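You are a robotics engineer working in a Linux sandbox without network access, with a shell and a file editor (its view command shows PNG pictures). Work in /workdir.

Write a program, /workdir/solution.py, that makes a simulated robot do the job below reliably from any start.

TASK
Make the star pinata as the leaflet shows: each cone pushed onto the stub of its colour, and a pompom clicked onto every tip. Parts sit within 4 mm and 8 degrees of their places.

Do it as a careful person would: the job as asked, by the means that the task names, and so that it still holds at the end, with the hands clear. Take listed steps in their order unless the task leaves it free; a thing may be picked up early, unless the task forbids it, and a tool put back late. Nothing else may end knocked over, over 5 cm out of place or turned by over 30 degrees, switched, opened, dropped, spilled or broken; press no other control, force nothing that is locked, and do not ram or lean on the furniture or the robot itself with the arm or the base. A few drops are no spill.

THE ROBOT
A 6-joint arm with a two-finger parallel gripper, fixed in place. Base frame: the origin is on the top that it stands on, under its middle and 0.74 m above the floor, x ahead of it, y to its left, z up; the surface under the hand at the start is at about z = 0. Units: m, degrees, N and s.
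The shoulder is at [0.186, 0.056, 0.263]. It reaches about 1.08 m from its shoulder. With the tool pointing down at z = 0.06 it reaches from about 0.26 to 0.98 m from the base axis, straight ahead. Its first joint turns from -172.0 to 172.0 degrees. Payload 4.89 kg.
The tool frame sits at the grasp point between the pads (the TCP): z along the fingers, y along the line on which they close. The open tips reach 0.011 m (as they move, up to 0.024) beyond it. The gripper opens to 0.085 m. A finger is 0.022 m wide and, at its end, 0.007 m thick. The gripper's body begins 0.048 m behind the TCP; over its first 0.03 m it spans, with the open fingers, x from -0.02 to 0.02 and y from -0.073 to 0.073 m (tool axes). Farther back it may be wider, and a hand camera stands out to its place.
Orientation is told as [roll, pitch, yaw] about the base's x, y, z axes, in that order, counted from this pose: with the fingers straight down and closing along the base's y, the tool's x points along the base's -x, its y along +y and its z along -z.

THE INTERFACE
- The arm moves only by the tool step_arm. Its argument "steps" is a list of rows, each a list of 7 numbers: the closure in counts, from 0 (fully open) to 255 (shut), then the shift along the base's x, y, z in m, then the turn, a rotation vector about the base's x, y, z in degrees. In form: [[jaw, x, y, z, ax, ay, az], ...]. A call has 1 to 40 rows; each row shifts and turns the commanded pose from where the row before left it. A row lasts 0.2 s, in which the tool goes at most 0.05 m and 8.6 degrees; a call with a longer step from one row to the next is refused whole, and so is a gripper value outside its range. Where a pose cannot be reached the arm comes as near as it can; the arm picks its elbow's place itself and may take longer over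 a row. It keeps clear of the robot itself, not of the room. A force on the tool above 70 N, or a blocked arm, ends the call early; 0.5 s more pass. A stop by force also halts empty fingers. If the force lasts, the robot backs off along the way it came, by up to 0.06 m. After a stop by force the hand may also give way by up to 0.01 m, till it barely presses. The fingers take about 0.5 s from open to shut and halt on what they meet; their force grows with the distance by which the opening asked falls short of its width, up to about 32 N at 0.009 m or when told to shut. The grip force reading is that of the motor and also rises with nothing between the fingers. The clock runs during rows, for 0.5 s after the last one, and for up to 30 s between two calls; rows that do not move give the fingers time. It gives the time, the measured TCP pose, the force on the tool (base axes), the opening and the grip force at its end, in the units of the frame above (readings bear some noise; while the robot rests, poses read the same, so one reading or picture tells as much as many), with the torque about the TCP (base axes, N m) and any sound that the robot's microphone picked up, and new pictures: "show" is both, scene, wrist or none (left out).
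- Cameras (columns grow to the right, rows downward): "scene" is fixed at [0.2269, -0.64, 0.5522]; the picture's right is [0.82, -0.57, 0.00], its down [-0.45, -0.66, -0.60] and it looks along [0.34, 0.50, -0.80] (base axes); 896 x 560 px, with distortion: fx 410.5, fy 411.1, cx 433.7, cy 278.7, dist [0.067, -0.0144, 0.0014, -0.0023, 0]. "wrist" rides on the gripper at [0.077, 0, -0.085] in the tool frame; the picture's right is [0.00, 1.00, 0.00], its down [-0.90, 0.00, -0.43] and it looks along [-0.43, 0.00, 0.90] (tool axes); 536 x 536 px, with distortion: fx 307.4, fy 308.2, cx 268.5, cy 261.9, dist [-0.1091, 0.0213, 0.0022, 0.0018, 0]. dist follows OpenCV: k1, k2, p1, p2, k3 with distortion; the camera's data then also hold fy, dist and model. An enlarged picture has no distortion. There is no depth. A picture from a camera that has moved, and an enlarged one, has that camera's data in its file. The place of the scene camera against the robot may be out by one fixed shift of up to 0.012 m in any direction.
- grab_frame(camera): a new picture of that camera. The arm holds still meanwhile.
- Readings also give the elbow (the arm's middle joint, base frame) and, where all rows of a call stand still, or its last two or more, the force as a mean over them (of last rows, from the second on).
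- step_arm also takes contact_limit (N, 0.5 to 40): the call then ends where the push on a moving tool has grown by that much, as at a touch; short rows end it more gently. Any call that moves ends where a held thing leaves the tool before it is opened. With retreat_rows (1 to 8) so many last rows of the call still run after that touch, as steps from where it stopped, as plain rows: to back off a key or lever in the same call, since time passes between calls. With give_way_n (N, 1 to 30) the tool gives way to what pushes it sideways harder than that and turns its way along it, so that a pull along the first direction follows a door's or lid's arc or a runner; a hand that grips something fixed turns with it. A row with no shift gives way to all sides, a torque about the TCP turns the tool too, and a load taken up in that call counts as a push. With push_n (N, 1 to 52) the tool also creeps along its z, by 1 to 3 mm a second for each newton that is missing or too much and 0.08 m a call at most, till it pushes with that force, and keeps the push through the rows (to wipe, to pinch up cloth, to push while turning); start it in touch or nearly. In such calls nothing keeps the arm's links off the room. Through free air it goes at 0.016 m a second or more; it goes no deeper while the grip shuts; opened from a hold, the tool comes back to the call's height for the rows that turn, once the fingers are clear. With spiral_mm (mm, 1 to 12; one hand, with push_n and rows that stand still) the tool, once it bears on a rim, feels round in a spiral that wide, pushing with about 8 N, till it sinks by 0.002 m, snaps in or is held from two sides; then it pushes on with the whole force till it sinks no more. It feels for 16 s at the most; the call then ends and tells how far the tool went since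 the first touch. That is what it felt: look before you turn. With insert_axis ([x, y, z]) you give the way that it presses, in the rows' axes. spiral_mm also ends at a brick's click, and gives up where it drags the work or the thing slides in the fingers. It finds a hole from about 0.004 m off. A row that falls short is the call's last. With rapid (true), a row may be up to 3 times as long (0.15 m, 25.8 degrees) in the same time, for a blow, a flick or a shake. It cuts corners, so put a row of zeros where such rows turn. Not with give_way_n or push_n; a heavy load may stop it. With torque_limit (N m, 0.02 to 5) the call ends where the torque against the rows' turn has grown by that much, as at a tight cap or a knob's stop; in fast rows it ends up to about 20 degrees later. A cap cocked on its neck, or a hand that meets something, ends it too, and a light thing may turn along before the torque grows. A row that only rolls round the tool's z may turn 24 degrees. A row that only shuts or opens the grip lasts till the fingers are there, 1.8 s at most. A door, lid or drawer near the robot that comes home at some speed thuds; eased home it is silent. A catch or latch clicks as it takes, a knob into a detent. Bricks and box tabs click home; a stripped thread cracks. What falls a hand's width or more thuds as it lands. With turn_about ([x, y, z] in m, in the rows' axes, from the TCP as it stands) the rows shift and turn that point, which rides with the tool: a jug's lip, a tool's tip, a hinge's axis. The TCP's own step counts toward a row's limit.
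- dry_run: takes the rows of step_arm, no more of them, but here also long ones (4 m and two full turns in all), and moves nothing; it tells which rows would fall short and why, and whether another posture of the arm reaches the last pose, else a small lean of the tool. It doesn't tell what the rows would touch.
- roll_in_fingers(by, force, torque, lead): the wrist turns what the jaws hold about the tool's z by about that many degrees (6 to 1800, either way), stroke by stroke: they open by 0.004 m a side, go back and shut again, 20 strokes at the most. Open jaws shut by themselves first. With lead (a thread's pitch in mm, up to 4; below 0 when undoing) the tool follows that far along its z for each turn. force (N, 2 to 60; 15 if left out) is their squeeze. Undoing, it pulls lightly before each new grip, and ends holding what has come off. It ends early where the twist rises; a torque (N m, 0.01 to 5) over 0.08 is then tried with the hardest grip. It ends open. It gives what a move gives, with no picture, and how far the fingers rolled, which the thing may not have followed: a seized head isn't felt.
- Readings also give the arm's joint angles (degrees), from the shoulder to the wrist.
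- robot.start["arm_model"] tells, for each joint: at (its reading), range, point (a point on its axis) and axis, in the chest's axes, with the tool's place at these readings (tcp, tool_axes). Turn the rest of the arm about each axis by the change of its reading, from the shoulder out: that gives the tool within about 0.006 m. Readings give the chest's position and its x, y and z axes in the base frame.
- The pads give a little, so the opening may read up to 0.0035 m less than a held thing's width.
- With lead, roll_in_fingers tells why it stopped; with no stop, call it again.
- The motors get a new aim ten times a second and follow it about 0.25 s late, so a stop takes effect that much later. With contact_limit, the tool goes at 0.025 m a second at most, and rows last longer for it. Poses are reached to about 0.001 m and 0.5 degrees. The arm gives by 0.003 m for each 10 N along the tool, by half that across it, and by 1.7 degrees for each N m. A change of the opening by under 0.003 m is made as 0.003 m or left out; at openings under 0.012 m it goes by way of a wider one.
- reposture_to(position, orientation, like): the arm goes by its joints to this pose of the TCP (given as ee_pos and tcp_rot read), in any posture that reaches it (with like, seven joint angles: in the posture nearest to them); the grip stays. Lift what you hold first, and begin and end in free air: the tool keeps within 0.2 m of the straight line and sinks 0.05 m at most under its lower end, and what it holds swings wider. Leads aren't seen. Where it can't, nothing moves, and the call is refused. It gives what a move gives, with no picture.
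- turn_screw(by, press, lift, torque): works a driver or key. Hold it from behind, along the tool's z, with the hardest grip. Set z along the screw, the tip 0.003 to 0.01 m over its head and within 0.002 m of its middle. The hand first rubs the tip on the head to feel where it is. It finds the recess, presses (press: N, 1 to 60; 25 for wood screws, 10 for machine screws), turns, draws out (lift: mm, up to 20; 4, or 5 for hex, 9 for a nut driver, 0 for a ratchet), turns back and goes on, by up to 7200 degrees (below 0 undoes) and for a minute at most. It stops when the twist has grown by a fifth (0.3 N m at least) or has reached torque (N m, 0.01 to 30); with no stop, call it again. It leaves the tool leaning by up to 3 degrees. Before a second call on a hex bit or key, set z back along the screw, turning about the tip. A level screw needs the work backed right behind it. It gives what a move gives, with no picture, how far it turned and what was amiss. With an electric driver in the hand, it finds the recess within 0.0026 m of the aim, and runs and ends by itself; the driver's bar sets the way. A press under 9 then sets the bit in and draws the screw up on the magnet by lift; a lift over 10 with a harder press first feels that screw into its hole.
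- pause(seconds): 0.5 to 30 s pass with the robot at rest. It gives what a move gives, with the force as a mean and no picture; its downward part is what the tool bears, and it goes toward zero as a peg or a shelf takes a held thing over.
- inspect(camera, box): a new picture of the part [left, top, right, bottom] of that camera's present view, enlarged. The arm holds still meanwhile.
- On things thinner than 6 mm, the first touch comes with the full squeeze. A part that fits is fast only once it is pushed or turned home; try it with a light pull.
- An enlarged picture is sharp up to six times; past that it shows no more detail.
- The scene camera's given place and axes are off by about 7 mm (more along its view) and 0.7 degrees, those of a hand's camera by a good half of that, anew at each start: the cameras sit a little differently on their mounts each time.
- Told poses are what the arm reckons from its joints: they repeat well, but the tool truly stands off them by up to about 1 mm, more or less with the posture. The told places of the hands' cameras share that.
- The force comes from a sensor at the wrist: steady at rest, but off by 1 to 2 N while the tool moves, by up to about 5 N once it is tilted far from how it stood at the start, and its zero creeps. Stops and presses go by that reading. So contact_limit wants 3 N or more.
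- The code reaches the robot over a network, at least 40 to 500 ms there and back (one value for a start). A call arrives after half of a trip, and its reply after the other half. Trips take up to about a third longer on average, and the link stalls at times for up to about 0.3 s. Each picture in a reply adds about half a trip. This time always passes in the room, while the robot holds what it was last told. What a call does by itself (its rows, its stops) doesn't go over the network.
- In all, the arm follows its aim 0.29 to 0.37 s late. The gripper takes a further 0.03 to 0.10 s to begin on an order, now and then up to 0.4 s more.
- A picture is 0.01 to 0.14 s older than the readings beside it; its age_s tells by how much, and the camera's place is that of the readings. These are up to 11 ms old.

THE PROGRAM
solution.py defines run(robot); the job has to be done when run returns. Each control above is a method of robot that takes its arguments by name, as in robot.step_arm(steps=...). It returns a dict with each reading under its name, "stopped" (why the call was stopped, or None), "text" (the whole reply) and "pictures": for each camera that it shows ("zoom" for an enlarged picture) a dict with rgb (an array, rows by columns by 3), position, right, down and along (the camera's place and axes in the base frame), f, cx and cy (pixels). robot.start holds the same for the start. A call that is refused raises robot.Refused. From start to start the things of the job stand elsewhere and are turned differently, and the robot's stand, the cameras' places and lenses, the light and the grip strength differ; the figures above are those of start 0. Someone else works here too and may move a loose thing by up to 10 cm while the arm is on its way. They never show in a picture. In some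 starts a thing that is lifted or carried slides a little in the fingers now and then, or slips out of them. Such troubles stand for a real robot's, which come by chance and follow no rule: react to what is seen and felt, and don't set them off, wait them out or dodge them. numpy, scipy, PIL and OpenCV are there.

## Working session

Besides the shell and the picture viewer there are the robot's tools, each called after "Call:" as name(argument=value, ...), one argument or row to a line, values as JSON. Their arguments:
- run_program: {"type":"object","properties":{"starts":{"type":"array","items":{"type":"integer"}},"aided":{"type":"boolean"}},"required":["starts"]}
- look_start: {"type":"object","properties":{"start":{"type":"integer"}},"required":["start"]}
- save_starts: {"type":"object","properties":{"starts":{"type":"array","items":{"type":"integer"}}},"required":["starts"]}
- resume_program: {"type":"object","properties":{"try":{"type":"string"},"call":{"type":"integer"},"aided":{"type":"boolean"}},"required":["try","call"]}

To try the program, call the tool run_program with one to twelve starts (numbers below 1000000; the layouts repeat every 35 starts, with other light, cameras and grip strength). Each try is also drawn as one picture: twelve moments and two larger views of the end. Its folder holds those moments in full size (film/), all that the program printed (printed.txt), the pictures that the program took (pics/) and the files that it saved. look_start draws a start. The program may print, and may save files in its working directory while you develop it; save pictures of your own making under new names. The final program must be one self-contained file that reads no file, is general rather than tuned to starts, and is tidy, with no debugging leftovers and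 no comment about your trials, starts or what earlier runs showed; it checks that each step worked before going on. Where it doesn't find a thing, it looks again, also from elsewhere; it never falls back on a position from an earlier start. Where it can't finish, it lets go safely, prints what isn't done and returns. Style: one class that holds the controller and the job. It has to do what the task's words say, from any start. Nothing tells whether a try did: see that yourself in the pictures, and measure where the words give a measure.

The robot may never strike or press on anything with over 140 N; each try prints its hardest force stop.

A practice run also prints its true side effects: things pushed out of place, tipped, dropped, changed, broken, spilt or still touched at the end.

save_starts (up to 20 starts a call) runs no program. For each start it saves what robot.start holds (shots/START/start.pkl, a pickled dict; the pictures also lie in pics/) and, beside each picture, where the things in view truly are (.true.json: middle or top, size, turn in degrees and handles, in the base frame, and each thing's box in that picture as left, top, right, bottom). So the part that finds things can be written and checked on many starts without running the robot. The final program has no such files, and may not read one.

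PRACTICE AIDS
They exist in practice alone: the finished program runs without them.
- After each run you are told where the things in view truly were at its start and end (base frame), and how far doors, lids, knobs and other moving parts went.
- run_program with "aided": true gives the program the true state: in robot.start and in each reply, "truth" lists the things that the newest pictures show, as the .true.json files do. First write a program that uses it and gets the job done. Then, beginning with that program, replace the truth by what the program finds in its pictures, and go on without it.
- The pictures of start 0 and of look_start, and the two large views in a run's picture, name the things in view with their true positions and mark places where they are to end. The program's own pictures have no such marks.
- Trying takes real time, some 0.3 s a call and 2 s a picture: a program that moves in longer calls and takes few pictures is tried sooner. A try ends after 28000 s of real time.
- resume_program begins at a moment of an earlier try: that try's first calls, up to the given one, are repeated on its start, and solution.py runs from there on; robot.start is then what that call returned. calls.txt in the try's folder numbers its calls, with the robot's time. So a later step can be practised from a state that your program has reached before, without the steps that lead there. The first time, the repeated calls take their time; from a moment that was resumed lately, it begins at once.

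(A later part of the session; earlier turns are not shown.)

```bash
cd /workdir && cat src/c_motion.py src/d_plan.py
```

```text
class Setback(Exception):
    """A step did not work out; it can be tried again."""


class Pinata:
    """The controller and the job."""

    def __init__(self, robot):
        self.robot, self.reading = robot, robot.start
        self.aim, self.opening = (self.tcp, self.axes), self.reading["gripper_width"]
        self.lens = robot.start["pictures"]["wrist"]
        self.mount, self.table = np.zeros(6), 130 * TABLE_TINT
        self.ball = self.leaflet = self.held = self.target = None
        self.loose, self.ground, self.fitted, self.clicked, self.explored = [], [], set(), set(), False
        self.overshoot, self.setbacks, self.sounds = 0.006, 0, ""
        self.random = np.random.default_rng(0)

    # ------------------------------------------------------------------ the room

    def obstacles(self, skip=None, without=None):
        return kit_spheres(self.ball, self.fitted, [part for part in self.loose if part is not without], skip)

    def clearance(self, q, opening, obstacles, load=None):
        """The least gap between the robot and the room for joint angles (n, 6); NaN counts as a clash.

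        The fingers have to work close to things: they get an allowance, and count as clear of the table
        unless they all but touch it."""
        q = np.atleast_2d(q)
        gaps = np.full(len(q), -1.0)
        hand = hand_spheres(opening)
        fingers = np.flatnonzero(hand[:, 2] > -0.042)
        carried = np.zeros((0, 4)) if load is None else load
        hand = np.vstack([hand, carried])
        valid = np.flatnonzero(~np.isnan(q).any(1))
        for chunk in np.array_split(valid, len(valid) // 200 + 1):
            if not len(chunk):
                continue
            side, elbow, wrist, link, tcp, axes = arm_frames(q[chunk])
            bend = wrist + WRIST_SIDE * side
            arm = [(SHOULDER + 0.14 * side, 0.08), (elbow + 0.13 * side, 0.075), (elbow + 0.02 * side, 0.07)]
            arm += [(SHOULDER + 0.138 * side + t * (elbow - SHOULDER), 0.062) for t in (0.2, 0.4, 0.6, 0.8)]
            arm += [(elbow + 0.007 * side + t * (wrist - elbow), 0.05) for t in np.linspace(0.2, 0.9, 7)]
            outer = len(arm) - 3
            arm += [(wrist + t * side, 0.049) for t in (-0.018, 0.02, 0.06)]
            arm += [(bend + t * link, 0.048) for t in (-0.022, 0.01, 0.05)]
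            arm += [(tcp - t * axes[..., 2], 0.047) for t in (0.264, 0.235, 0.2, 0.17)]
            points = np.concatenate([np.stack([p for p, _ in arm], 1),
                                     tcp[:, None] + hand[:, :3] @ axes.transpose(0, 2, 1)], 1)
            radii = np.concatenate([[r for _, r in arm], hand[:, 3]])
            squares = ((points ** 2).sum(-1)[..., None] + (obstacles[:, :3] ** 2).sum(-1)
                       - 2 * points @ obstacles[:, :3].T)
            gap = (np.sqrt(np.maximum(squares, 0)) - obstacles[:, 3]).min(-1)
            low = len(arm) + fingers
            gap[:, low] += 0.008
            paper = leaflet_distance(self.leaflet, points)
            paper[:, 0], paper[:, 3:7] = 1.0, paper[:, 3:7] + 0.025
            gap = np.minimum(gap, paper) - radii
            height = points[..., 2] - radii
            height[:, low] = np.where(height[:, low] > 0.0005, 1.0, height[:, low] - 0.0005)
            height[:, len(radii) - len(carried):] = 1.0
            gap = np.minimum(gap, height)
            pole = np.linalg.norm(points[..., :2] - POLE, axis=-1) - 0.045 - radii
            gap = np.minimum(gap, pole + 0.005)
            far = points[:, outer:]
            column = np.maximum(np.linalg.norm(far[..., :2] - SHOULDER[:2], axis=-1) - 0.087, far[..., 2] - 0.345)
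            pedestal = np.maximum(np.linalg.norm(far[..., :2], axis=-1) - 0.125, far[..., 2] - 0.08)
            own = np.minimum.reduce([box_distance(far - PLATE_MIDDLE, PLATE_HALF), column, pedestal])
            inner = np.linalg.norm(far[:, 3:, None] - points[:, None, :7], axis=-1) - radii[:7] - 0.007
            own[:, 3:] = np.minimum(own[:, 3:], inner.min(-1))
            forearm = np.linalg.norm(points[:, len(arm):, None] - points[:, None, 7:14], axis=-1) - radii[7:14]
            own[:, len(arm) - outer:] = np.minimum(own[:, len(arm) - outer:], forearm.min(-1))
            gap[:, outer:] = np.minimum(gap[:, outer:], own - radii[outer:])
            gaps[chunk] = gap.min(1)
        return gaps

    # ------------------------------------------------------------------ moving

    @property
    def tcp(self):
        return np.array(self.reading["ee_pos"], float)

    @property
    def axes(self):
        return Rotation.from_euler("xyz", self.reading["tcp_rot"], degrees=True).as_matrix() @ TOOL_DOWN

    @property
    def joints(self):
        return np.delete(np.array(self.reading["joint angles"], float), 2)

    def load(self):
        """Spheres in the tool frame that cover what the fingers hold."""
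        return None if self.held is None else part_spheres(self.held.kind, self.held.base, self.held.axis)

    def send(self, rows, **options):
        """Runs rows of (shift, turn). Returns whether all of them ran to their end."""
        jaw = int(np.clip(round(255 * (1 - self.opening / FULL_OPENING)), 0, 255))
        for first in range(0, len(rows), 40):
            batch = np.array(rows[first:first + 40], float)
            self.reading = self.robot.step_arm(steps=[[jaw, *row] for row in batch.tolist()], **options)
            self.sounds += str(self.reading.get("heard", ""))
            for row in batch:
                self.aim = (self.aim[0] + row[:3], Rotation.from_rotvec(row[3:], degrees=True).as_matrix() @ self.aim[1])
            if self.reading["stopped"] or any(words in self.reading["text"] for words in CUT_SHORT):
                self.aim = (self.tcp, self.axes)
                return False
        return True

    @staticmethod
    def rows_through(poses, pace, swing):
        """Rows that lead through tool poses, at most pace (m) and swing (degrees) a row."""
        rows = []
        for (p0, r0), (p1, r1) in zip(poses, poses[1:]):
            shift, twist = p1 - p0, turn_between(r0, r1)
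            count = int(max(1, np.ceil(np.linalg.norm(shift) / pace), np.ceil(np.linalg.norm(twist) / swing)))
            rows += [np.concatenate([shift, twist]) / count] * count
        return rows

    def glide(self, tcp, axes=None, pace=0.015, **options):
        """Moves the tool along a straight line."""
        goal = (np.asarray(tcp, float), self.aim[1] if axes is None else axes)
        return self.send(self.rows_through([self.aim, goal], pace, 6.0), **options)

    def settle(self, tcp, axes):
        """Moves along a straight line, then takes out what the joints' friction leaves of the way."""
        arrived = self.glide(tcp, axes)
        for _ in range(4):
            if not arrived or np.linalg.norm(tcp - self.tcp) < 0.0004:
                break
            arrived = self.glide(self.aim[0] + 0.8 * (tcp - self.tcp))
        if not arrived:
            raise Setback("the hand was stopped on its way in")

    def set_fingers(self, opening):
        self.opening = opening
        self.send([np.zeros(6)])

    def rest(self):
        """Lets the arm come to rest. Returns the force on the tool."""
        self.reading = self.robot.pause(seconds=0.5)
        self.sounds += str(self.reading.get("heard", ""))
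        return np.array(self.reading["wrist_force"], float)

    @staticmethod
    def between(q0, q1, spacing=1.5):
        weights = np.array([1.0, 1.0, 0.8, 0.5, 0.5, 0.2])
        count = int(np.ceil(np.linalg.norm((q1 - q0) * weights) / spacing))
        return np.linspace(q0, q1, max(count, 1) + 1)

    def find_path(self, start, goal, opening, load, margin=0.025):
        """Joint waypoints that keep the margin from the room, but for what the two ends lack of it."""
        obstacles = self.obstacles()
        ends = np.array([start, goal])
        end_gaps = self.clearance(ends, opening, obstacles, load)
        end_places = arm_frames(ends)[4]

        def free(q0, q1):
            q = self.between(q0, q1)
            places = arm_frames(q)[4]
            away = np.linalg.norm(places[:, None] - end_places, axis=-1)
            needed = np.minimum(margin, (end_gaps - 0.003 + 0.15 * away).min(1))
            floor = np.minimum(0.07, (end_places[:, 2] - 0.003 + 0.1 * away).min(1))
            return bool((places[:, 2] >= floor).all()
                        and (self.clearance(q[::4], opening, obstacles, load) >= needed[::4]).all()
                        and (self.clearance(q, opening, obstacles, load) >= needed).all())

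        if free(start, goal):
            return [start, goal]
        trees = [[(start, None)], [(goal, None)]]
        for tree in trees:
            _, _, _, _, tcp, axes = arm_frames(tree[0][0])
            for rise in (0.05, 0.1, 0.16, 0.24):
                for back in (0.0, 0.06):
                    q = joint_angles(tcp + rise * UP - back * axes[:, 2], axes)
                    if not np.isnan(q).any() and free(tree[0][0], q):
                        tree.append((q, 0))
        pairs = sorted(((i, j) for i in range(len(trees[0])) for j in range(len(trees[1]))), key=sum)
        link = next(((i, j) for i, j in pairs if free(trees[0][i][0], trees[1][j][0])), None)
        low, high = np.maximum(ends.min(0) - 45, JOINT_MIN), np.minimum(ends.max(0) + 45, JOINT_MAX)
        for _ in range(1200):
            if link:
                break
            q = self.random.uniform(low, high)
            if not -80 < q[1] + q[2] - q[3] < 80 or self.clearance(q, opening, obstacles, load)[0] < margin:
                continue
            joined = []
            for tree in trees:
                nearest = np.argsort([np.abs(node - q)[:5].sum() for node, _ in tree])[:3]
                parent = next((int(i) for i in nearest if free(tree[i][0], q)), None)
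                if parent is not None:
                    tree.append((q, parent))
                    joined.append(len(tree) - 1)
            link = joined if len(joined) == 2 else None
        if not link:
            return None
        halves = []
        for tree, index in zip(trees, link):
            halves.append([])
            while index is not None:
                halves[-1].append(tree[index][0])
                index = tree[index][1]
        path = halves[0][::-1] + halves[1]
        for _ in range(25):
            if len(path) < 3:
                break
            i, j = sorted(self.random.choice(len(path) - 1, 2, replace=False))
            a, b = (path[k] + self.random.random() * (path[k + 1] - path[k]) for k in (i, j))
            if free(a, b):
                path = path[:i + 1] + [a, b] + path[j + 1:]
        kept = [0]
        while kept[-1] < len(path) - 1:
            kept.append(next((j for j in range(len(path) - 1, kept[-1] + 1, -1) if free(path[kept[-1]], path[j])),
                             kept[-1] + 1))
        return [path[k] for k in kept]

    def travel(self, tcp, axes):
        """Takes the tool to a pose round all known obstacles."""
        goal = joint_angles(tcp, axes)
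        if np.isnan(goal).any():
            raise Setback("a pose is out of reach")
        opening, load = max(self.opening, self.reading["gripper_width"]), self.load()
        path = (self.find_path(self.joints, goal, opening, load)
                or self.find_path(self.joints, goal, opening, load, margin=0.01))
        if path is None:
            raise Setback("there is no free way for the arm")
        self.aim = (self.tcp, self.axes)
        poses = [self.aim]
        for q0, q1 in zip(path, path[1:]):
            q = self.between(q0, q1, spacing=0.25)
            _, _, _, _, places, frames = arm_frames(q)
            pace = np.interp(self.clearance(q[::4], opening, self.obstacles(), load), [0.01, 0.08], [0.014, 0.04])
            pace = np.repeat(pace, 4)[:len(q) - 1]
            swing = np.degrees(Rotation.from_matrix(frames[1:] @ frames[:-1].transpose(0, 2, 1)).magnitude())
            cost = np.maximum.reduce([np.linalg.norm(np.diff(places, axis=0), axis=1) / pace, swing / 7.0,
                                      np.abs(np.diff(q, axis=0)).max(1) / 8.0])
            total = np.concatenate([[0.0], np.cumsum(cost)])
            marks = np.linspace(0, total[-1], int(np.ceil(total[-1])) + 1)[1:]
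            for t in np.interp(marks, total, np.linspace(0, 1, len(q))):
                poses.append(tuple(arm_frames(q0 + t * (q1 - q0))[4:]))
        if not self.send(self.rows_through(poses + [(tcp, axes)], 0.048, 8.4)):
            raise Setback("the arm was stopped on its way")

    # ------------------------------------------------------------------ choosing poses

    def ways(self, held, base, axis, moves, obstacles):
        """Tool poses that bring something in the tool frame to a place, with their least clearance over some moves.

        A move is a shift along the axis, a shift back along the fingers, and the opening."""
        tcp, axes = poses_for(held, base, axis)
        gaps = np.ones(len(tcp))
        for out, back, opening in moves:
            open_ways = gaps > 0
            q = joint_angles(tcp + out * axis - back * axes[..., 2], axes)[open_ways]
            gaps[open_ways] = np.minimum(gaps[open_ways], self.clearance(q, opening, obstacles))
        return Record(tcp=tcp, axes=axes, gaps=gaps)

    def ways_to_pick(self, held, part, obstacles):
        grip = GRIPS[part.kind]
        moves = [(0, 0, grip.width)] + [(0, back, grip.open) for back in (0, 0.03, 0.06)]
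        return self.ways(held, part.base, part.axis, moves, obstacles)

    def ways_to_fit(self, held, stub, ball, fitted, loose):
        grip, seat = GRIPS[held.kind], seat_of(ball, held.kind, stub)
        moves = [(-seat.depth, back, grip.open) for back in (0, 0.04)] + [(out, 0, grip.width) for out in (0.005, 0.03)]
        return self.ways(held, seat.end, seat.axis, moves, kit_spheres(ball, fitted, loose, skip=stub))

    def ways_to_click(self, stub, top, axis, obstacles):
        """Tool poses in which the shut fingers touch the top of a pompom, with room to press or tap it."""
        if stub == "pink":
            return self.ways(FINGER_TIPS, top, axis, [(out, 0, 0.0) for out in (-0.005, 0.03)], obstacles)
        moves = [(out, 0, 0.0) for out in (TAP_SWING, 0.03, -0.03)]
        sides = [self.ways(back, top, axis, moves, obstacles) for back in FINGER_BACKS]
        return Record(**{key: np.concatenate([vars(side)[key] for side in sides]) for key in ("tcp", "axes", "gaps")})

    def best_way(self, ways, least=0.006):
        """The pose with room to spare, an upright hand and little travel; after setbacks, not always the same."""
        if ways.gaps.max() < least:
            raise Setback("there is no room for the hand")
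        q = np.nan_to_num(joint_angles(ways.tcp, ways.axes))
        merit = (np.minimum(ways.gaps, 0.035) - 0.02 * ways.axes[:, 2, 2] - 1e-5 * np.abs(q - self.joints).sum(1)
                 + self.random.normal(0, 0.002 * min(self.setbacks, 3), len(q)))
        best = np.argmax(np.where(ways.gaps >= least, merit, -np.inf))
        return ways.tcp[best], ways.axes[best]

    def steps_left(self):
        """The leaflet's steps, each without what is done."""
        left = [[(kind, stub) for kind, stub in step
                 if (kind, stub) not in self.fitted or (kind == "pompom" and stub not in self.clicked)] for step in STEPS]
        return [step for step in left if step]

    def room_round(self, ball, enough, hopeless=0.0):
        """The least clearance that the hand would have in the work that is left, were the ball at this place.

        It is not told beyond what is enough, nor worked out further once it is hopeless."""
        whole = {entry for step in STEPS for entry in step}
        arms = {("cone", stub) for stub in STUB_BEARING}
        left = [entry for step in self.steps_left() for entry in step]
        tips = [star_part(ball, kind, stub) for kind, stub in left if kind == "pompom"]
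        needs = [[partial(self.ways_to_click, tip.stub, tip.base + POMPOM_LENGTH * tip.axis, tip.axis,
                          kit_spheres(ball, whole, [], skip=tip.stub))] for tip in tips]
        needs += [[partial(self.ways_to_fit, holding(kind, lean), stub, ball, whole if kind == "pompom" else arms, [])
                   for lean in GRIPS[kind].leans[:3]] for kind, stub in left[::-1]]
        needs += [[partial(self.ways_to_pick, holding(part.kind, lean), part, kit_spheres(ball, arms, []))
                   for lean in GRIPS[part.kind].leans[:5]]
                  for part in self.loose if np.linalg.norm(part.spot - ball.centre[:2]) < 0.2]
        least = enough
        for options in needs:
            room = -1.0
            for ways in options:
                room = max(room, ways().gaps.max()) if room < least else room
            least = min(least, room)
            if least <= max(hopeless, 0.0):
                break
        return least
```

```bash
cd /workdir && cat src/e_look.py src/z_debug.py tmp/fake.py
```

```text
    # ------------------------------------------------------------------ looking

    def picture(self, point=None, radius=0.0):
        """A view through the wrist camera, enlarged round a point if one is given."""
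        self.rest()
        lens, size = self.lens, self.lens["rgb"].shape[0]
        matrix = np.array([[lens["f"], 0, lens["cx"]], [0, lens["fy"], lens["cy"]], [0, 0, 1]], float)
        distortion = np.array(lens["dist"], float)
        if point is None:
            shot = self.robot.grab_frame(camera="wrist")["pictures"]["wrist"]
            f = 0.92 * lens["f"]
            straight = np.array([[f, 0, lens["cx"]], [0, f, lens["cy"]], [0, 0, 1]], float)
            rgb = cv2.undistort(shot["rgb"], matrix, distortion, None, straight)
            blind = grow(cv2.undistort(np.full((size, size), 255, np.uint8), matrix, distortion, None, straight) < 255, 1)
        else:
            up, right, ahead = (self.axes.T @ (point - self.tcp) - CAMERA_PLACE) @ turn("y", -CAMERA_TILT)
            local = np.array([[right, -up, max(ahead, 0.02)]])
            pixel = cv2.projectPoints(local, np.zeros(3), np.zeros(3), matrix, distortion)[0].ravel()
            half = int(np.clip(radius * lens["f"] / local[0, 2], size / 12 + 1, size / 2 - 1))
            x, y = (int(value) for value in np.clip(pixel, half, size - half))
            shot = self.robot.inspect(camera="wrist", box=[x - half, y - half, x + half, y + half])["pictures"]["zoom"]
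            f, rgb = shot["f"], shot["rgb"]
            blind = np.zeros(rgb.shape[:2], bool)
        view = remounted(Record(rgb=rgb, f=f, centre=np.array([shot["cx"], shot["cy"]]), tool=(self.tcp, self.axes),
                                told=(np.array(shot["position"], float),
                                      np.column_stack([shot["right"], shot["down"], shot["along"]]))), self.mount)
        view.hand = blind | hidden_by_hand(view, self.reading["gripper_width"], 0.004 if point is None else 0.0015)
        view.blind = view.hand | (grow(silhouette(view, self.held_piece()), 0.02 * f) if self.held else False)
        if point is None:
            self.table = table_colour(rgb, view.blind, self.table)
        smooth = cv2.GaussianBlur(rgb.astype(np.float32), (0, 0), 0.7)
        view.masks, view.hue = colour_masks(smooth, self.table)
        view.tone = np.sqrt(smooth)
        return view

    def go_and_look(self, point, distance, bearings=(0,), tilts=(0,), rolls=range(0, 360, 20)):
        """Brings the camera to a distance from a point, seen from one of the bearings and tilts from the vertical."""
        b, t, r = (grid.ravel() for grid in np.meshgrid(bearings, tilts, rolls))
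        axes = turn("z", b) @ turn("y", t) @ turn("z", r - b) @ turn("y", CAMERA_TILT - 10) @ TOOL_DOWN
        tcp = point + distance * direction(b, 90 - t) - axes @ CAMERA_PLACE
        q = joint_angles(tcp, axes)
        gaps = self.clearance(q, self.opening, self.obstacles(), self.load())
        if gaps.max() < 0.02:
            return False
        cost = np.abs(np.nan_to_num(q) - self.joints).sum(1) + 20 * t + self.random.normal(0, 15 * self.setbacks, len(q))
        best = np.argmin(np.where(gaps >= 0.02, cost, np.inf))
        self.travel(tcp[best], axes[best])
        return True

    def look_down_on(self, point, distance):
        """Brings the camera over a point, or as nearly over it as the arm can."""
        for farther, tilts in ((0.0, (0,)), (0.0, (10, 20, 30)), (0.12, (0, 15, 30, 45))):
            if self.go_and_look(point, distance + farther, range(0, 360, 45) if any(tilts) else (0,), tilts):
                return
        raise Setback("the camera cannot get a view")

    def furniture(self):
        """The pieces that are no part of the kit."""
        return [piece("plate", None, PLATE_MIDDLE, np.eye(3))] + (plain(leaflet_pieces(self.leaflet)) if self.leaflet else [])

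    def surroundings(self):
        """All that may hide a loose part."""
        return self.furniture() + (plain(ball_pieces(self.ball, self.fitted)) if self.ball else [])

    def wanted(self):
        """The (kind, colour) of each part that is still to be fitted."""
        return [(kind, PART_COLOUR.get(kind, stub)) for step in STEPS for kind, stub in step
                if (kind, stub) not in self.fitted]

    def missing(self):
        """The (kind, colour) of each wanted part whose place is not known."""
        return list((Counter(self.wanted()) - Counter((part.kind, part.colour) for part in self.loose)).elements())

    def take_stock(self, view):
        """Brings the list of loose parts up to date with a picture."""
        others = self.surroundings()
        hidden = view.blind | np.any([silhouette(view, solid) for solid in others], 0)
        self.loose = [part for part in self.loose if not gone(view, part, hidden)]
        for part in find_parts(view, sorted(set(self.wanted())), others):
            part.range, part.time = np.linalg.norm(part.base - view.eye), self.reading["time"]
            same = [old for old in self.loose if np.linalg.norm(old.spot - part.spot)
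                    < 0.85 * (RESTING[old.kind][1] + RESTING[part.kind][1])]
            if not same or part.score - part.range > max(old.score - old.range for old in same) - 0.1:
                self.loose = [old for old in self.loose if not any(old is other for other in same)] + [part]

    def survey(self, enough):
        """Looks the table over from high up, beginning near what is known, until enough() says so."""
        spots = [SHOULDER * (1, 1, 0) + radius * direction(bearing + 7 * self.setbacks)
                 for radius, spacing in ((0.35, 50), (0.8, 25)) for bearing in range(-150, 151, spacing)]
        views = []
        while spots and not (views and enough(views)):
            known = [part.base for part in self.loose] + [thing.centre for thing in [self.ball] if thing]
            middle = np.mean(known or [self.tcp], 0)
            spot = spots.pop(int(np.argmin([np.linalg.norm(spot - middle) for spot in spots])))
            if self.go_and_look(spot, 0.62, range(0, 360, 45), (0, 12, 24)):
                views.append(self.picture())
                self.ball = self.ball or find_ball(views[-1], self.fitted, self.furniture())
                self.take_stock(views[-1])
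        return views

    def explore(self):
        """Finds the ball, the leaflet and the parts, and learns how the camera sits on its mount."""
        self.glide(self.tcp + max(0.0, 0.42 - self.tcp[2]) * UP, pace=0.03)
        views = self.survey(lambda views: len(views) >= 5 and self.ball and not self.missing())
        if not self.ball:
            raise Setback("the ball is not to be seen")
        self.leaflet = find_leaflet(views, self.ball, self.surroundings())
        if not self.leaflet:
            raise Setback("the leaflet is not to be seen")
        leaflet, self.leaflet = self.leaflet, None
        for side in (-50, 50):
            if self.go_and_look(leaflet.foot + turn("z", leaflet.bearing) @ (0, 0.07, 0.13), 0.5,
                                leaflet.bearing - 90 + np.array([0.4, 0.7, 1, 1.5]) * side, (25, 35, 45)):
                views.append(self.picture())
        others = self.surroundings()
        self.leaflet = find_leaflet(views[-2:], self.ball, others) or leaflet
        self.calibrate()
        corners = self.leaflet.foot + [(-0.2, 0, 0), (0.2, 0, 0), (0, 0.15, 0)] @ turn("z", self.leaflet.bearing).T
        self.ground = [point[:2] for point in (*corners, *(self.ball.centre + 0.053 * direction(range(0, 360, 30))))]
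        self.ground += [part.spot + step[:2] for part in self.loose for step in 0.02 * direction(range(0, 360, 90))]
        self.explored = True

    def calibrate(self):
        self.look_at_ball()
        views, facing = [], bearing_of(self.ball.centre - SHOULDER)
        for distance, bearing, tilt, roll in ((0.25, 0, 0, 80), (0.5, 0, 0, 80), (0.5, 0, 0, -80), (0.25, 0, 0, -80),
                                              (0.27, 120, 35, 0), (0.27, -120, 35, 0), (0.45, 180, 25, 0)):
            spread = np.array([0, 20, -20, 40, -40])
            if self.go_and_look(self.ball.centre, distance, facing + bearing + spread, (tilt, tilt + 8),
                                facing + roll + spread):
                views.append(self.picture(self.ball.centre, 0.1))
        if len(views) < 4:
            raise Setback("the ball cannot be seen from enough sides")
        mount, ball, _ = fit_mount(views, self.ball, self.furniture())
        if min(refit_ball([remounted(view, mount)], ball, self.fitted, [], (0.0015,))[1] for view in views) < 0.5:
            raise Setback("the pictures of the ball disagree")
        self.mount, self.ball = mount, ball

    def look_at_ball(self):
        """Measures the ball from above, and the loose parts round it."""
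        for _ in range(3):
            if not self.ball:
                self.survey(lambda views: self.ball)
            if not self.ball:
                break
            self.look_down_on(self.ball.centre, 0.44)
            view, former = self.picture(), self.ball
            self.ball = find_ball(view, self.fitted, self.furniture())
            if self.ball and np.linalg.norm(self.ball.centre - former.centre) < 0.04:
                close = self.picture(self.ball.centre, 0.19 if self.fitted else 0.1)
                self.ball, _ = refit_ball([close], self.ball, self.fitted, self.furniture(), (0.004, 0.002, 0.0015))
                self.take_stock(view)
                return close
        raise Setback("the ball is not to be seen")



# ---- development layer
import pickle, time, traceback
np.set_printoptions(suppress=True,precision=4,linewidth=170)
LOG=open('log.txt','w'); ME=[None]; COUNT=[0]
def log(*a):
    print('[%.0f]'%ME[0].reading['time'],*a,file=LOG,flush=True)
def mm(v): return (np.asarray(v)*1000).round(1).tolist()
def draw(v,pieces):
    im=v.rgb[:,:,::-1].copy(); im[v.blind]=im[v.blind]//2+30
    for s in pieces: cv2.drawContours(im,cv2.findContours(silhouette(v,s),cv2.RETR_LIST,cv2.CHAIN_APPROX_NONE)[0],-1,(255,255,0),1)
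    return im
def snap(tag,v,pieces): cv2.imwrite('v%03d_%s.jpg'%(v.n,tag),draw(v,pieces),[1,88])
_picture=Pinata.picture
def picture(s,*a,**k):
    v=_picture(s,*a,**k); COUNT[0]+=1; v.n=COUNT[0]
    d={k:x for k,x in vars(v).items() if k not in('masks','hue','tone','hand')}; d['table']=s.table; d['blind']=np.packbits(v.blind); d['rgb']=cv2.imencode('.png',v.rgb)[1]
    d['state']=dict(ball=s.ball and vars(s.ball),leaflet=s.leaflet and vars(s.leaflet),fitted=set(s.fitted),held=s.held and vars(s.held),mount=s.mount,loose=[vars(p) for p in s.loose],width=s.reading['gripper_width'])
    pickle.dump(d,open('v%03d.pkl'%v.n,'wb')); return v
Pinata.picture=picture
_send=Pinata.send
def send(s,rows,**o):
    ok=_send(s,rows,**o)
    if not ok: log('CUT',s.reading['stopped'],[l for l in s.reading['text'].split('\n') if not l.startswith(('ee_','tcp_','wrist_t','joint','elbow','chest','time'))][:6])
    TR.append((s.tcp,np.array(s.reading['wrist_force'])))
    if s.reading.get('heard'): log('heard',s.reading['heard'])
    return ok
Pinata.send=send
_setback=Setback.__init__
def setback(e,*a): _setback(e,*a); log('SETBACK',*a,[f.name+':%d'%f.lineno for f in traceback.extract_stack()[-5:-1]])
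Setback.__init__=setback
_init=Pinata.__init__
def init(s,robot): _init(s,robot); ME[0]=s
Pinata.__init__=init
def wrap(name,before=None,after=None):
    f=getattr(Pinata,name)
    def g(s,*a,**k):
        if before: log(name,before(s,*a,**k))
        r=f(s,*a,**k)
        if after: log(name,'->',after(s,r,*a,**k))
        return r
    setattr(Pinata,name,g)
_fit_piece=fit_piece
def fit_piece(views,solid,pivot,others,spread,reaches):
    r,share=_fit_piece(views,solid,pivot,others,spread,reaches); l=solid.axes.T@(pivot-solid.origin)
    log('  fit_piece',solid.colour,[v.n for v in views],'shift',mm(r.origin+r.axes@l-pivot),'tilt %.1f share %.2f'%(angle_between(r.axes[:,2],solid.axes[:,2]),share))
    for v in views: snap('piece',v,[r])
    return r,share
_refit=refit
def refit(views,part,others,reaches):
    r,share=_refit(views,part,others,reaches)
    if len(reaches)==4: log('  refit',views[0].n,mm(r.spot-part.spot),'share %.2f'%share); snap('part',views[0],[part_piece(r)])
    return r,share
wrap('explore',after=lambda s,r:(mm(s.mount[:3]),s.mount[3:].round(2),'leaflet',s.leaflet.foot[:2].round(3),round(s.leaflet.bearing),len(s.loose),s.missing()))
wrap('look_at_ball',after=lambda s,r:(r.n,mm(s.ball.centre[:2]),round(float(s.ball.bearing)%360,1),snap('ball',r,ball_pieces(s.ball,s.fitted)) or len(s.loose)))
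wrap('pick',before=lambda s,p,h:(p.kind,p.colour,p.posture,mm(p.spot),h.lean),after=lambda s,r,p,h:(s.reading['gripper_width'],s.reading['grip_force']))
wrap('fit',before=lambda s,stub:(s.held.kind,stub)); wrap('set_down',before=lambda s,*a:a); wrap('survey',before=lambda s,e:s.missing()[:3])
wrap('click',before=lambda s,stub:(stub,s.overshoot)); wrap('move_ball',before=lambda s:'',after=lambda s,r:(r,mm(s.ball.centre[:2]),round(s.ball.bearing%360)))
_rest=Pinata.rest; TR=[]
def rest(s): F=_rest(s); TR[:]=[(s.tcp,F)]; return F
Pinata.rest=rest
_slide=Pinata.slide_on
def slide_on(s,tcp,axes,seat,limit):
    TR.clear(); d=_slide(s,tcp,axes,seat,limit); F0=TR[0][1]
    A=level_frame(seat.axis); log('  slide %.1f/%.1f'%(d*1e3,seat.depth*1e3),'end(h,v)',mm((s.tcp-tcp)@A[:,:2]),' '.join('%.0f(%.1f,%.1f):%.1f(%.1f,%.1f)'%(*(1e3*(p-tcp)@A*(1,1,-1))[[2,0,1]],*((F-F0)@A)[[2,0,1]]) for p,F in TR if np.linalg.norm(F-F0)>1.0)); return d
Pinata.slide_on=slide_on
_check=Pinata.check_star
def check_star(s,v):
    f=set(s.fitted); _check(s,v)
    if f!=s.fitted: log('STRUCK OFF',f-s.fitted)
Pinata.check_star=check_star
_run=run
def run(robot):
    t=time.process_time(); open('t0.txt','w').write(str(time.time()))
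    try: _run(robot)
    finally:
        s=ME[0]; L=open('log.txt').read(); print('fitted',len(s.fitted),'clicked',len(s.clicked),'setbacks',L.count('SETBACK'),'pics',COUNT[0],'cpu %.0f'%(time.process_time()-t))
exec(open('tmp/dev.py').read())
exec(''.join(open(f'src/{n}.py').read() for n in('a_head','b_vision','c_motion','d_plan','e_look','f_job')))
def fake(st,LF):
    s=Pinata(Record(start=pickle.load(open(f'shots/{st}/start.pkl','rb')))); t=L[st][0]; s.ball=ball_at([*t['centre'][:2],t['yaw']]); s.leaflet=LF and Record(**LF[st])
    s.loose=[resting(q['name'].split()[1],{'gold':'yellow'}.get(q['name'].split()[0],q['name'].split()[0]),q['centre'],'upright') for q in L[st][1:]]; return s
```

```bash
cd /workdir && cat src/f_job.py
```

```text
    # ------------------------------------------------------------------ handling

    def held_piece(self):
        tcp, axes = self.tcp, self.axes
        return piece(self.held.kind, self.held.colour, tcp + axes @ self.held.base,
                     frame_along(axes @ self.held.axis, SLANT))

    def fingers_hold(self, kind):
        return -0.004 < self.reading["gripper_width"] - GRIPS[kind].width < 0.003

    def pick(self, part, held):
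        """Takes a loose part off the table."""
        grip, (length, radius, _) = GRIPS[part.kind], RESTING[part.kind]
        tcp, axes = self.best_way(self.ways_to_pick(held, part, self.obstacles(without=part)))
        self.opening = grip.open
        self.travel(tcp - 0.06 * axes[:, 2], axes)
        view = self.picture(part.base + 0.4 * length * part.axis, max(0.6 * length, radius) + 0.015)
        seen, share = refit([view], part, self.surroundings(), (0.008, 0.004, 0.002, 0.0015))
        self.loose = [other for other in self.loose if other is not part]
        if share < 0.45 or np.linalg.norm(seen.spot - part.spot) > 0.012:
            raise Setback(f"the {part.kind} is not where it was")
        self.loose.append(Record(**{**vars(part), **vars(seen)}))
        tcp = tcp + seen.base - part.base
        self.glide(tcp - 0.06 * axes[:, 2], axes)
        try:
            self.settle(tcp, axes)
            self.set_fingers(grip.shut)
            if not self.fingers_hold(part.kind):
                raise Setback(f"the fingers have missed the {part.kind}")
        except Setback:
            self.let_go(grip.open)
            raise
        self.loose.pop()
        self.held = Record(kind=part.kind, colour=part.colour, lean=held.lean, tries=0, axis=self.axes.T @ seen.axis,
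                           base=self.axes.T @ (seen.base - self.tcp) * (1, 0, 1))
        self.glide(self.aim[0] + 0.02 * UP)
        self.measure_held()

    def let_go(self, opening):
        """Opens the fingers and draws them back."""
        self.held = None
        self.set_fingers(opening)
        self.glide(self.aim[0] - 0.04 * self.aim[1][:, 2], pace=0.008)

    def measure_held(self):
        """Sees how the part lies in the fingers."""
        held, (length, radius, _) = self.held, RESTING[self.held.kind]
        solid = self.held_piece()
        view = self.picture(solid.origin + 0.5 * length * solid.axes[:, 2], max(0.35 * length, radius) + 0.008)
        view.blind, pivot = view.hand, solid.origin + min(0.014, length / 2) * solid.axes[:, 2]
        solid, share = fit_piece([view], solid, pivot, [], (0.003, 0.0005, 6.0 if held.kind == "cone" else 0.3),
                                 (0.005, 0.0025, 0.0012))
        if share < 0.4:
            held.tries = HELD_TRIES
            raise Setback(f"the {held.kind} does not lie in the fingers as it should")
        held.base, held.axis = self.axes.T @ (solid.origin - self.tcp), self.axes.T @ solid.axes[:, 2]

    def free_spots(self, near, room):
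        """Points of the table that have room round them, the nearest to a point first."""
        spots = near * (1, 1, 0) + np.pad(np.mgrid[-0.3:0.31:0.02, -0.3:0.31:0.02].reshape(2, -1).T, ((0, 0), (0, 1)))
        hull = cv2.convexHull(1000 * np.array(self.ground, np.float32))
        inside = np.array([cv2.pointPolygonTest(hull, 1000 * spot[:2], True) for spot in spots]) / 1000
        spots = spots[(inside > room - 0.008) & (leaflet_distance(self.leaflet, spots) > room)]
        return spots[np.argsort(np.linalg.norm(spots - near * (1, 1, 0), axis=1))]

    def set_down(self, stub=None):
        """Stands the held part on a free spot; given a stub, on one where it can be gripped the way that stub needs."""
        held, obstacles = self.held, self.obstacles()
        grips = [holding(held.kind, lean) for lean in GRIPS[held.kind].leans[:4]] if stub else []
        grips = [grip for grip in grips if self.ways_to_fit(grip, stub, self.ball, self.fitted, self.loose).gaps.max() > 0.006]
        for spot in self.free_spots(self.tcp, 0.04)[::2]:
            part = resting(held.kind, held.colour, spot, "upright" if held.lean < 65 else "lying")
            if (np.linalg.norm(obstacles[:, :2] - spot[:2], axis=1) - obstacles[:, 3]).min() < 0.05:
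                continue
            ways = self.ways_to_pick(held, part, obstacles)
            if ways.gaps.max() > 0.008 and (not grips or any(self.ways_to_pick(grip, part, obstacles).gaps.max() > 0.012
                                                             for grip in grips)):
                break
        else:
            raise Setback(f"there is no spot to set the {held.kind} down")
        tcp, axes = self.best_way(ways)
        self.travel(tcp + 0.03 * UP, axes)
        self.glide(tcp - 0.001 * UP, axes, pace=0.002, contact_limit=4.0)
        self.let_go(GRIPS[held.kind].open)
        part.score, part.range, part.time = 0.0, 1.0, 0.0
        self.loose.append(part)

    def sight_poses(self, tcp, axes, seat):
        """Two places near the pose of fitting from which the camera sees a seat from either side."""
        out, side, bearing = (grid.reshape(-1, 1) for grid in np.meshgrid(
            (0.02, 0.04, 0.06, 0.09), (0.04, 0.06, 0.08, 0.1), np.arange(0, 360, 20)))
        places = tcp + out * seat.axis + side * direction(bearing[:, 0]) @ level_frame(seat.axis).T
        spheres = np.vstack([hand_spheres(self.reading["gripper_width"]), self.load()])
        fine = np.all([in_sight((seat.end - depth * seat.axis - places) @ axes, seat.radius, spheres)
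                       for depth in (0.0, 0.015)], 0)
        q = joint_angles(places, np.broadcast_to(axes, (len(places), 3, 3)))
        fine[fine] = self.clearance(q[fine], self.opening, self.obstacles(), self.load()) > 0.008
        places = places[fine]
        lines = places + axes @ CAMERA_PLACE - seat.end
        slant = np.degrees(np.arccos(unit(lines) @ seat.axis))
        single = np.minimum(slant, 28) - 100 * np.linalg.norm(lines, axis=1)
        apart = np.degrees(np.arccos(np.clip(unit(lines) @ unit(lines).T, -1, 1)))
        if not len(places) or apart.max() < 15:
            raise Setback("the camera cannot get a view")
        pair = np.argmax(np.where(apart >= 15, np.minimum(apart, 50) + single + single[:, None], -np.inf))
        return sorted(places[list(divmod(pair, len(places)))], key=lambda place: np.linalg.norm(place - self.tcp))

    def measure_seat(self, stub, tcp, axes):
        """The end and the axis of the stub or pin that the held part goes onto, seen with the hand turned as it
        will be then, so that the camera's errors are the same for both."""
        seat, views = seat_of(self.ball, self.held.kind, stub), []
        for place in self.sight_poses(tcp, axes, seat):
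            self.travel(place, axes)
            views.append(self.picture(seat.end - 0.01 * seat.axis, 0.036))
        others = [solid for solid in ball_pieces(self.ball, self.fitted) if solid.colour != stub]
        solid, share = fit_piece(views, seat.piece, seat.end, plain(others),
                                 (0.004, 0.003, 3.0 if self.held.kind == "pompom" else 0.7), (0.007, 0.004, 0.002, 0.001))
        seat.axis = solid.axes[:, 2]
        seat.end, expected = solid.origin + seat.length * seat.axis, seat.end
        if share < 0.5 or np.linalg.norm(seat.end - expected) > 0.012:
            raise Setback("the ball is not where it was")
        return seat

    def slide_on(self, tcp, axes, seat, limit):
        """Pushes the held part on from the pose in which it meets its seat, with no more than about the limit (N),
        and gives way to the side where it rubs. Returns how deep it went."""
        self.settle(tcp + 0.004 * seat.axis, axes)
        zero, line, depth, blocked, push = self.rest(), tcp, -0.004, 0, 0.0
        while depth < seat.depth + 0.002 and blocked < 5 and "snap" not in self.sounds:
            stride = -0.0004 if push > limit else 0.001 if depth < 0.004 or push > 1 else 0.0018
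            shift = 0.6 * across(line - self.tcp, seat.axis) - stride * seat.axis
            if not self.send([np.append(shift, np.zeros(3))] + 3 * [np.zeros(6)]):
                break
            force = np.array(self.reading["wrist_force"]) - zero
            depth, push, rub = (tcp - self.tcp) @ seat.axis, force @ seat.axis, across(force, seat.axis)
            line = line + unit(rub) * np.clip(0.0004 * (np.linalg.norm(rub) - 0.5), 0.0, 0.0007)
            if push > limit:
                blocked += 5 if depth > seat.depth - 0.002 else 1
        return depth

    def fit(self, stub):
        """Puts the held part on the ball."""
        held = self.held
        held.tries += 1
        tcp, axes = self.best_way(self.ways_to_fit(held, stub, self.ball, self.fitted, self.loose))
        seat = self.measure_seat(stub, tcp, axes)
        self.measure_held()
        if angle_between(axes @ held.axis, seat.axis) > 5:
            raise Setback(f"the {held.kind} has turned in the fingers")
        tcp = seat.end - axes @ held.base
        self.travel(tcp + 0.025 * seat.axis, axes)
        self.sounds = ""
        offsets = [np.zeros(3)] + list(0.0014 * direction(np.arange(30, 360, 60)) @ level_frame(seat.axis).T)
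        for offset in offsets if held.kind == "pompom" else offsets[:1]:
            depth = self.slide_on(tcp + offset, axes, seat, 5.0 if stub == "pink" else 2.2)
            if depth > seat.depth - 0.004:
                self.fitted.add((held.kind, stub))
                self.clicked |= {stub} if "snap" in self.sounds else set()
                return self.let_go(GRIPS[held.kind].open)
            self.glide(self.aim[0] + (depth + 0.005) * seat.axis, pace=0.003)
        self.glide(self.aim[0] + 0.02 * seat.axis)
        raise Setback(f"the {held.kind} does not go on")

    def click(self, stub):
        """Clicks home a pompom that sits on its pin."""
        pompom = star_part(self.ball, "pompom", stub)
        axis = pompom.axis
        tcp, axes = self.best_way(self.ways_to_click(stub, pompom.base + POMPOM_LENGTH * axis, axis,
                                                     self.obstacles(skip=stub)), least=0.003)
        self.opening, self.sounds = 0.0, ""
        if stub == "pink":
            self.travel(tcp + 0.03 * axis, axes)
            self.settle(tcp + 0.005 * axis, axes)
            zero = self.rest()
            for _ in range(25):
                self.glide(self.aim[0] - 0.001 * axis)
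                if (self.rest() - zero) @ axis > 46 or "snap" in self.sounds:
                    break
            self.glide(tcp + 0.03 * axis, axes)
        else:
            start = tcp + (TAP_SWING - self.overshoot) * axis
            self.travel(start, axes)
            self.settle(start, axes)
            self.send([np.append(way * TAP_STROKE * axis, np.zeros(3)) for way in (-1, 1, 0)], rapid=True)
        if "snap" not in self.sounds:
            self.overshoot = min(self.overshoot + 0.003, 0.022)
            raise Setback("the pompom has not clicked")
        self.clicked.add(stub)

    def move_ball(self):
        """Takes the ball by its top stub to the nearest place where there is room to work all round it."""
        ball, best = self.ball, (self.room_round(self.ball, 0.014), None)
        spots = np.array([part.spot for part in self.loose] + [(9.0, 9.0)])
        needed = np.array([0.112 if part.kind == "cone" else 0.095 for part in self.loose] + [0.0])
        goals = [Record(centre=spot + BALL_HEIGHT * UP, bearing=ball.bearing + twist)
                 for spot in [ball.centre * (1, 1, 0), *self.free_spots(ball.centre, 0.053)[:220]]
                 for twist in (0, -10, 10, -20, 20)
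                 if (np.linalg.norm(spots - spot[:2], axis=1) > needed).all()
                 and (np.linalg.norm(spots - (spot + ball.centre)[:2] / 2, axis=1) > needed - 0.012).all()]
        for goal in goals:
            room = self.room_round(goal, 0.014, best[0])
            if room > best[0] + 0.002:
                best = (room, goal)
            if room >= 0.014:
                break
        goal = best[1]
        if goal is None:
            return False
        grip, moves = GRIPS["ball"], [(0, back, GRIPS["ball"].open) for back in (0, 0.05)]
        for lean in grip.leans:
            ways, ends = (self.ways(holding("ball", lean), place.centre + COLLAR_TOP * UP, UP, moves,
                                    kit_spheres(place, self.fitted, self.loose, skip="pink")) for place in (ball, goal))
            shift = -round((goal.bearing - ball.bearing) / 10)
            swing = joint_angles(ways.tcp, ways.axes) - np.roll(joint_angles(ends.tcp, ends.axes), shift, 0)
            ways.gaps = np.where(np.abs(swing).max(1) < 90, np.minimum(ways.gaps, np.roll(ends.gaps, shift)), -1.0)
            if ways.gaps.max() > 0.004:
                break
        tcp, axes = self.best_way(ways, least=0.002)
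        twist = turn("z", goal.bearing - ball.bearing)
        end = goal.centre + twist @ (tcp - ball.centre)
        self.opening = grip.open
        self.travel(tcp - 0.06 * axes[:, 2], axes)
        seen, share = refit_ball([self.picture(ball.centre + COLLAR_TOP * UP, 0.07)], ball, self.fitted, [], (0.006, 0.003))
        if share < 0.4 or np.linalg.norm(seen.centre - ball.centre) > 0.006:
            raise Setback("the ball is not where it was")
        try:
            self.settle(tcp, axes)
            self.set_fingers(grip.shut)
            if not (self.fingers_hold("ball") and self.glide(tcp + 0.005 * UP, pace=0.002)
                    and self.glide(end + 0.005 * UP, twist @ axes, pace=0.006)):
                raise Setback("the ball did not come along")
            self.glide(end, twist @ axes, pace=0.0015)
            self.ball = goal
        finally:
            self.let_go(grip.open)
        return True

    # ------------------------------------------------------------------ the job

    def check_star(self, view):
        """Strikes off the parts that a picture of the ball shows not to be on it."""
        pieces = {entry: part_piece(star_part(self.ball, *entry)) for entry in self.fitted}
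        for (kind, stub), solid in pieces.items():
            nearer = [other for other in pieces.values() if distance_to(view, other) < distance_to(view, solid)]
            hidden = sum((silhouette(view, other) for other in nearer), view.blind.astype(np.uint8)) > 0
            body = (silhouette(view, solid) > 0)
            shown = body & ~hidden
            if shown.sum() > 0.3 * body.sum() > 0 and view.masks[solid.colour][shown].mean() < GONE_BELOW[kind]:
                self.fitted.discard((kind, stub))
                self.clicked -= {stub} if kind == "pompom" else set()

    def choose(self, step):
        """The stub of a step, the loose part and the grip that leave the most room to pick and to fit."""
        kind, options = step[0][0], []
        for rank, lean in enumerate(GRIPS[kind].leans):
            held, picks = holding(kind, lean), {}
            for _, stub in step:
                room = self.ways_to_fit(held, stub, self.ball, self.fitted, self.loose).gaps.max()
                for index, part in enumerate(self.loose):
                    if (part.kind, part.colour) == (kind, PART_COLOUR.get(kind, stub)):
                        if index not in picks:
                            picks[index] = self.ways_to_pick(held, part, self.obstacles(without=part)).gaps.max()
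                        if picks[index] >= 0.006:
                            merit = min(room, picks[index], 0.016) - 0.002 * rank if room >= 0.006 else picks[index] - 9
                            options.append((merit + 0.01 * part.score / 10, stub, part, held))
            if options and max(option[0] for option in options) > 0.014 - 0.002 * rank:
                break
        if not options:
            raise Setback(f"no {kind} can be reached")
        return max(options, key=lambda option: option[0])[1:]

    def advance(self):
        """Does the next thing that is to be done. Returns whether there was any."""
        if not self.explored:
            self.explore()
        if self.held and not self.fingers_hold(self.held.kind):
            self.held = None
        if self.held and self.held.tries >= HELD_TRIES:
            self.set_down()
        self.check_star(self.look_at_ball())
        steps = self.steps_left()
        if not steps:
            return False
        unclicked = [stub for kind, stub in steps[0] if (kind, stub) in self.fitted]
        if self.held:
            stubs = [stub for kind, stub in steps[0] if (kind, stub) not in self.fitted
                     and (kind, PART_COLOUR.get(kind, stub)) == (self.held.kind, self.held.colour)]
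            self.fit(self.target) if self.target in stubs else self.set_down()
        elif unclicked:
            self.click(unclicked[0])
        elif not (("rosette", "pink") not in self.fitted and self.room_round(self.ball, 0.009) < 0.009 and self.move_ball()):
            self.fetch(steps[0])
        return True

    def fetch(self, step):
        """Finds a part of a step, picks it up and fits it."""
        needed = {(kind, PART_COLOUR.get(kind, stub)) for kind, stub in step}
        if not needed & {(part.kind, part.colour) for part in self.loose} or self.setbacks > 2:
            self.survey(lambda views: not needed & set(self.missing()))
        stub, part, held = self.choose(step)
        if part.range > 0.5 or part.time < self.reading["time"] - 15:
            self.look_down_on(part.base, 0.36)
            self.take_stock(self.picture())
            stub, part, held = self.choose(step)
        self.pick(part, held)
        self.target = stub
        if self.ways_to_fit(self.held, stub, self.ball, self.fitted, self.loose).gaps.max() < 0.006:
            self.set_down(stub)
        else:
            self.fit(stub)

    def make(self):
        """Works through the leaflet, trying again after setbacks as long as there is progress."""
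        most, reason = 0, "it took too many tries"
        for _ in range(120):
            try:
                if not self.advance():
                    return
            except Setback as setback:
                self.setbacks, reason = self.setbacks + 1, setback
            if len(self.fitted) + len(self.clicked) > most:
                most, self.setbacks = len(self.fitted) + len(self.clicked), 0
            if self.setbacks > 9:
                break
        if self.held:
            try:
                self.set_down()
            except Setback:
                self.glide(self.tcp * (1, 1, 0), pace=0.004, contact_limit=4.0)
                self.let_go(FULL_OPENING)
        print(f"Not finished, as {reason}. Not done:",
              ", ".join(f"{kind} on {stub}" for step in self.steps_left() for kind, stub in step))


def run(robot):
    Pinata(robot).make()
```

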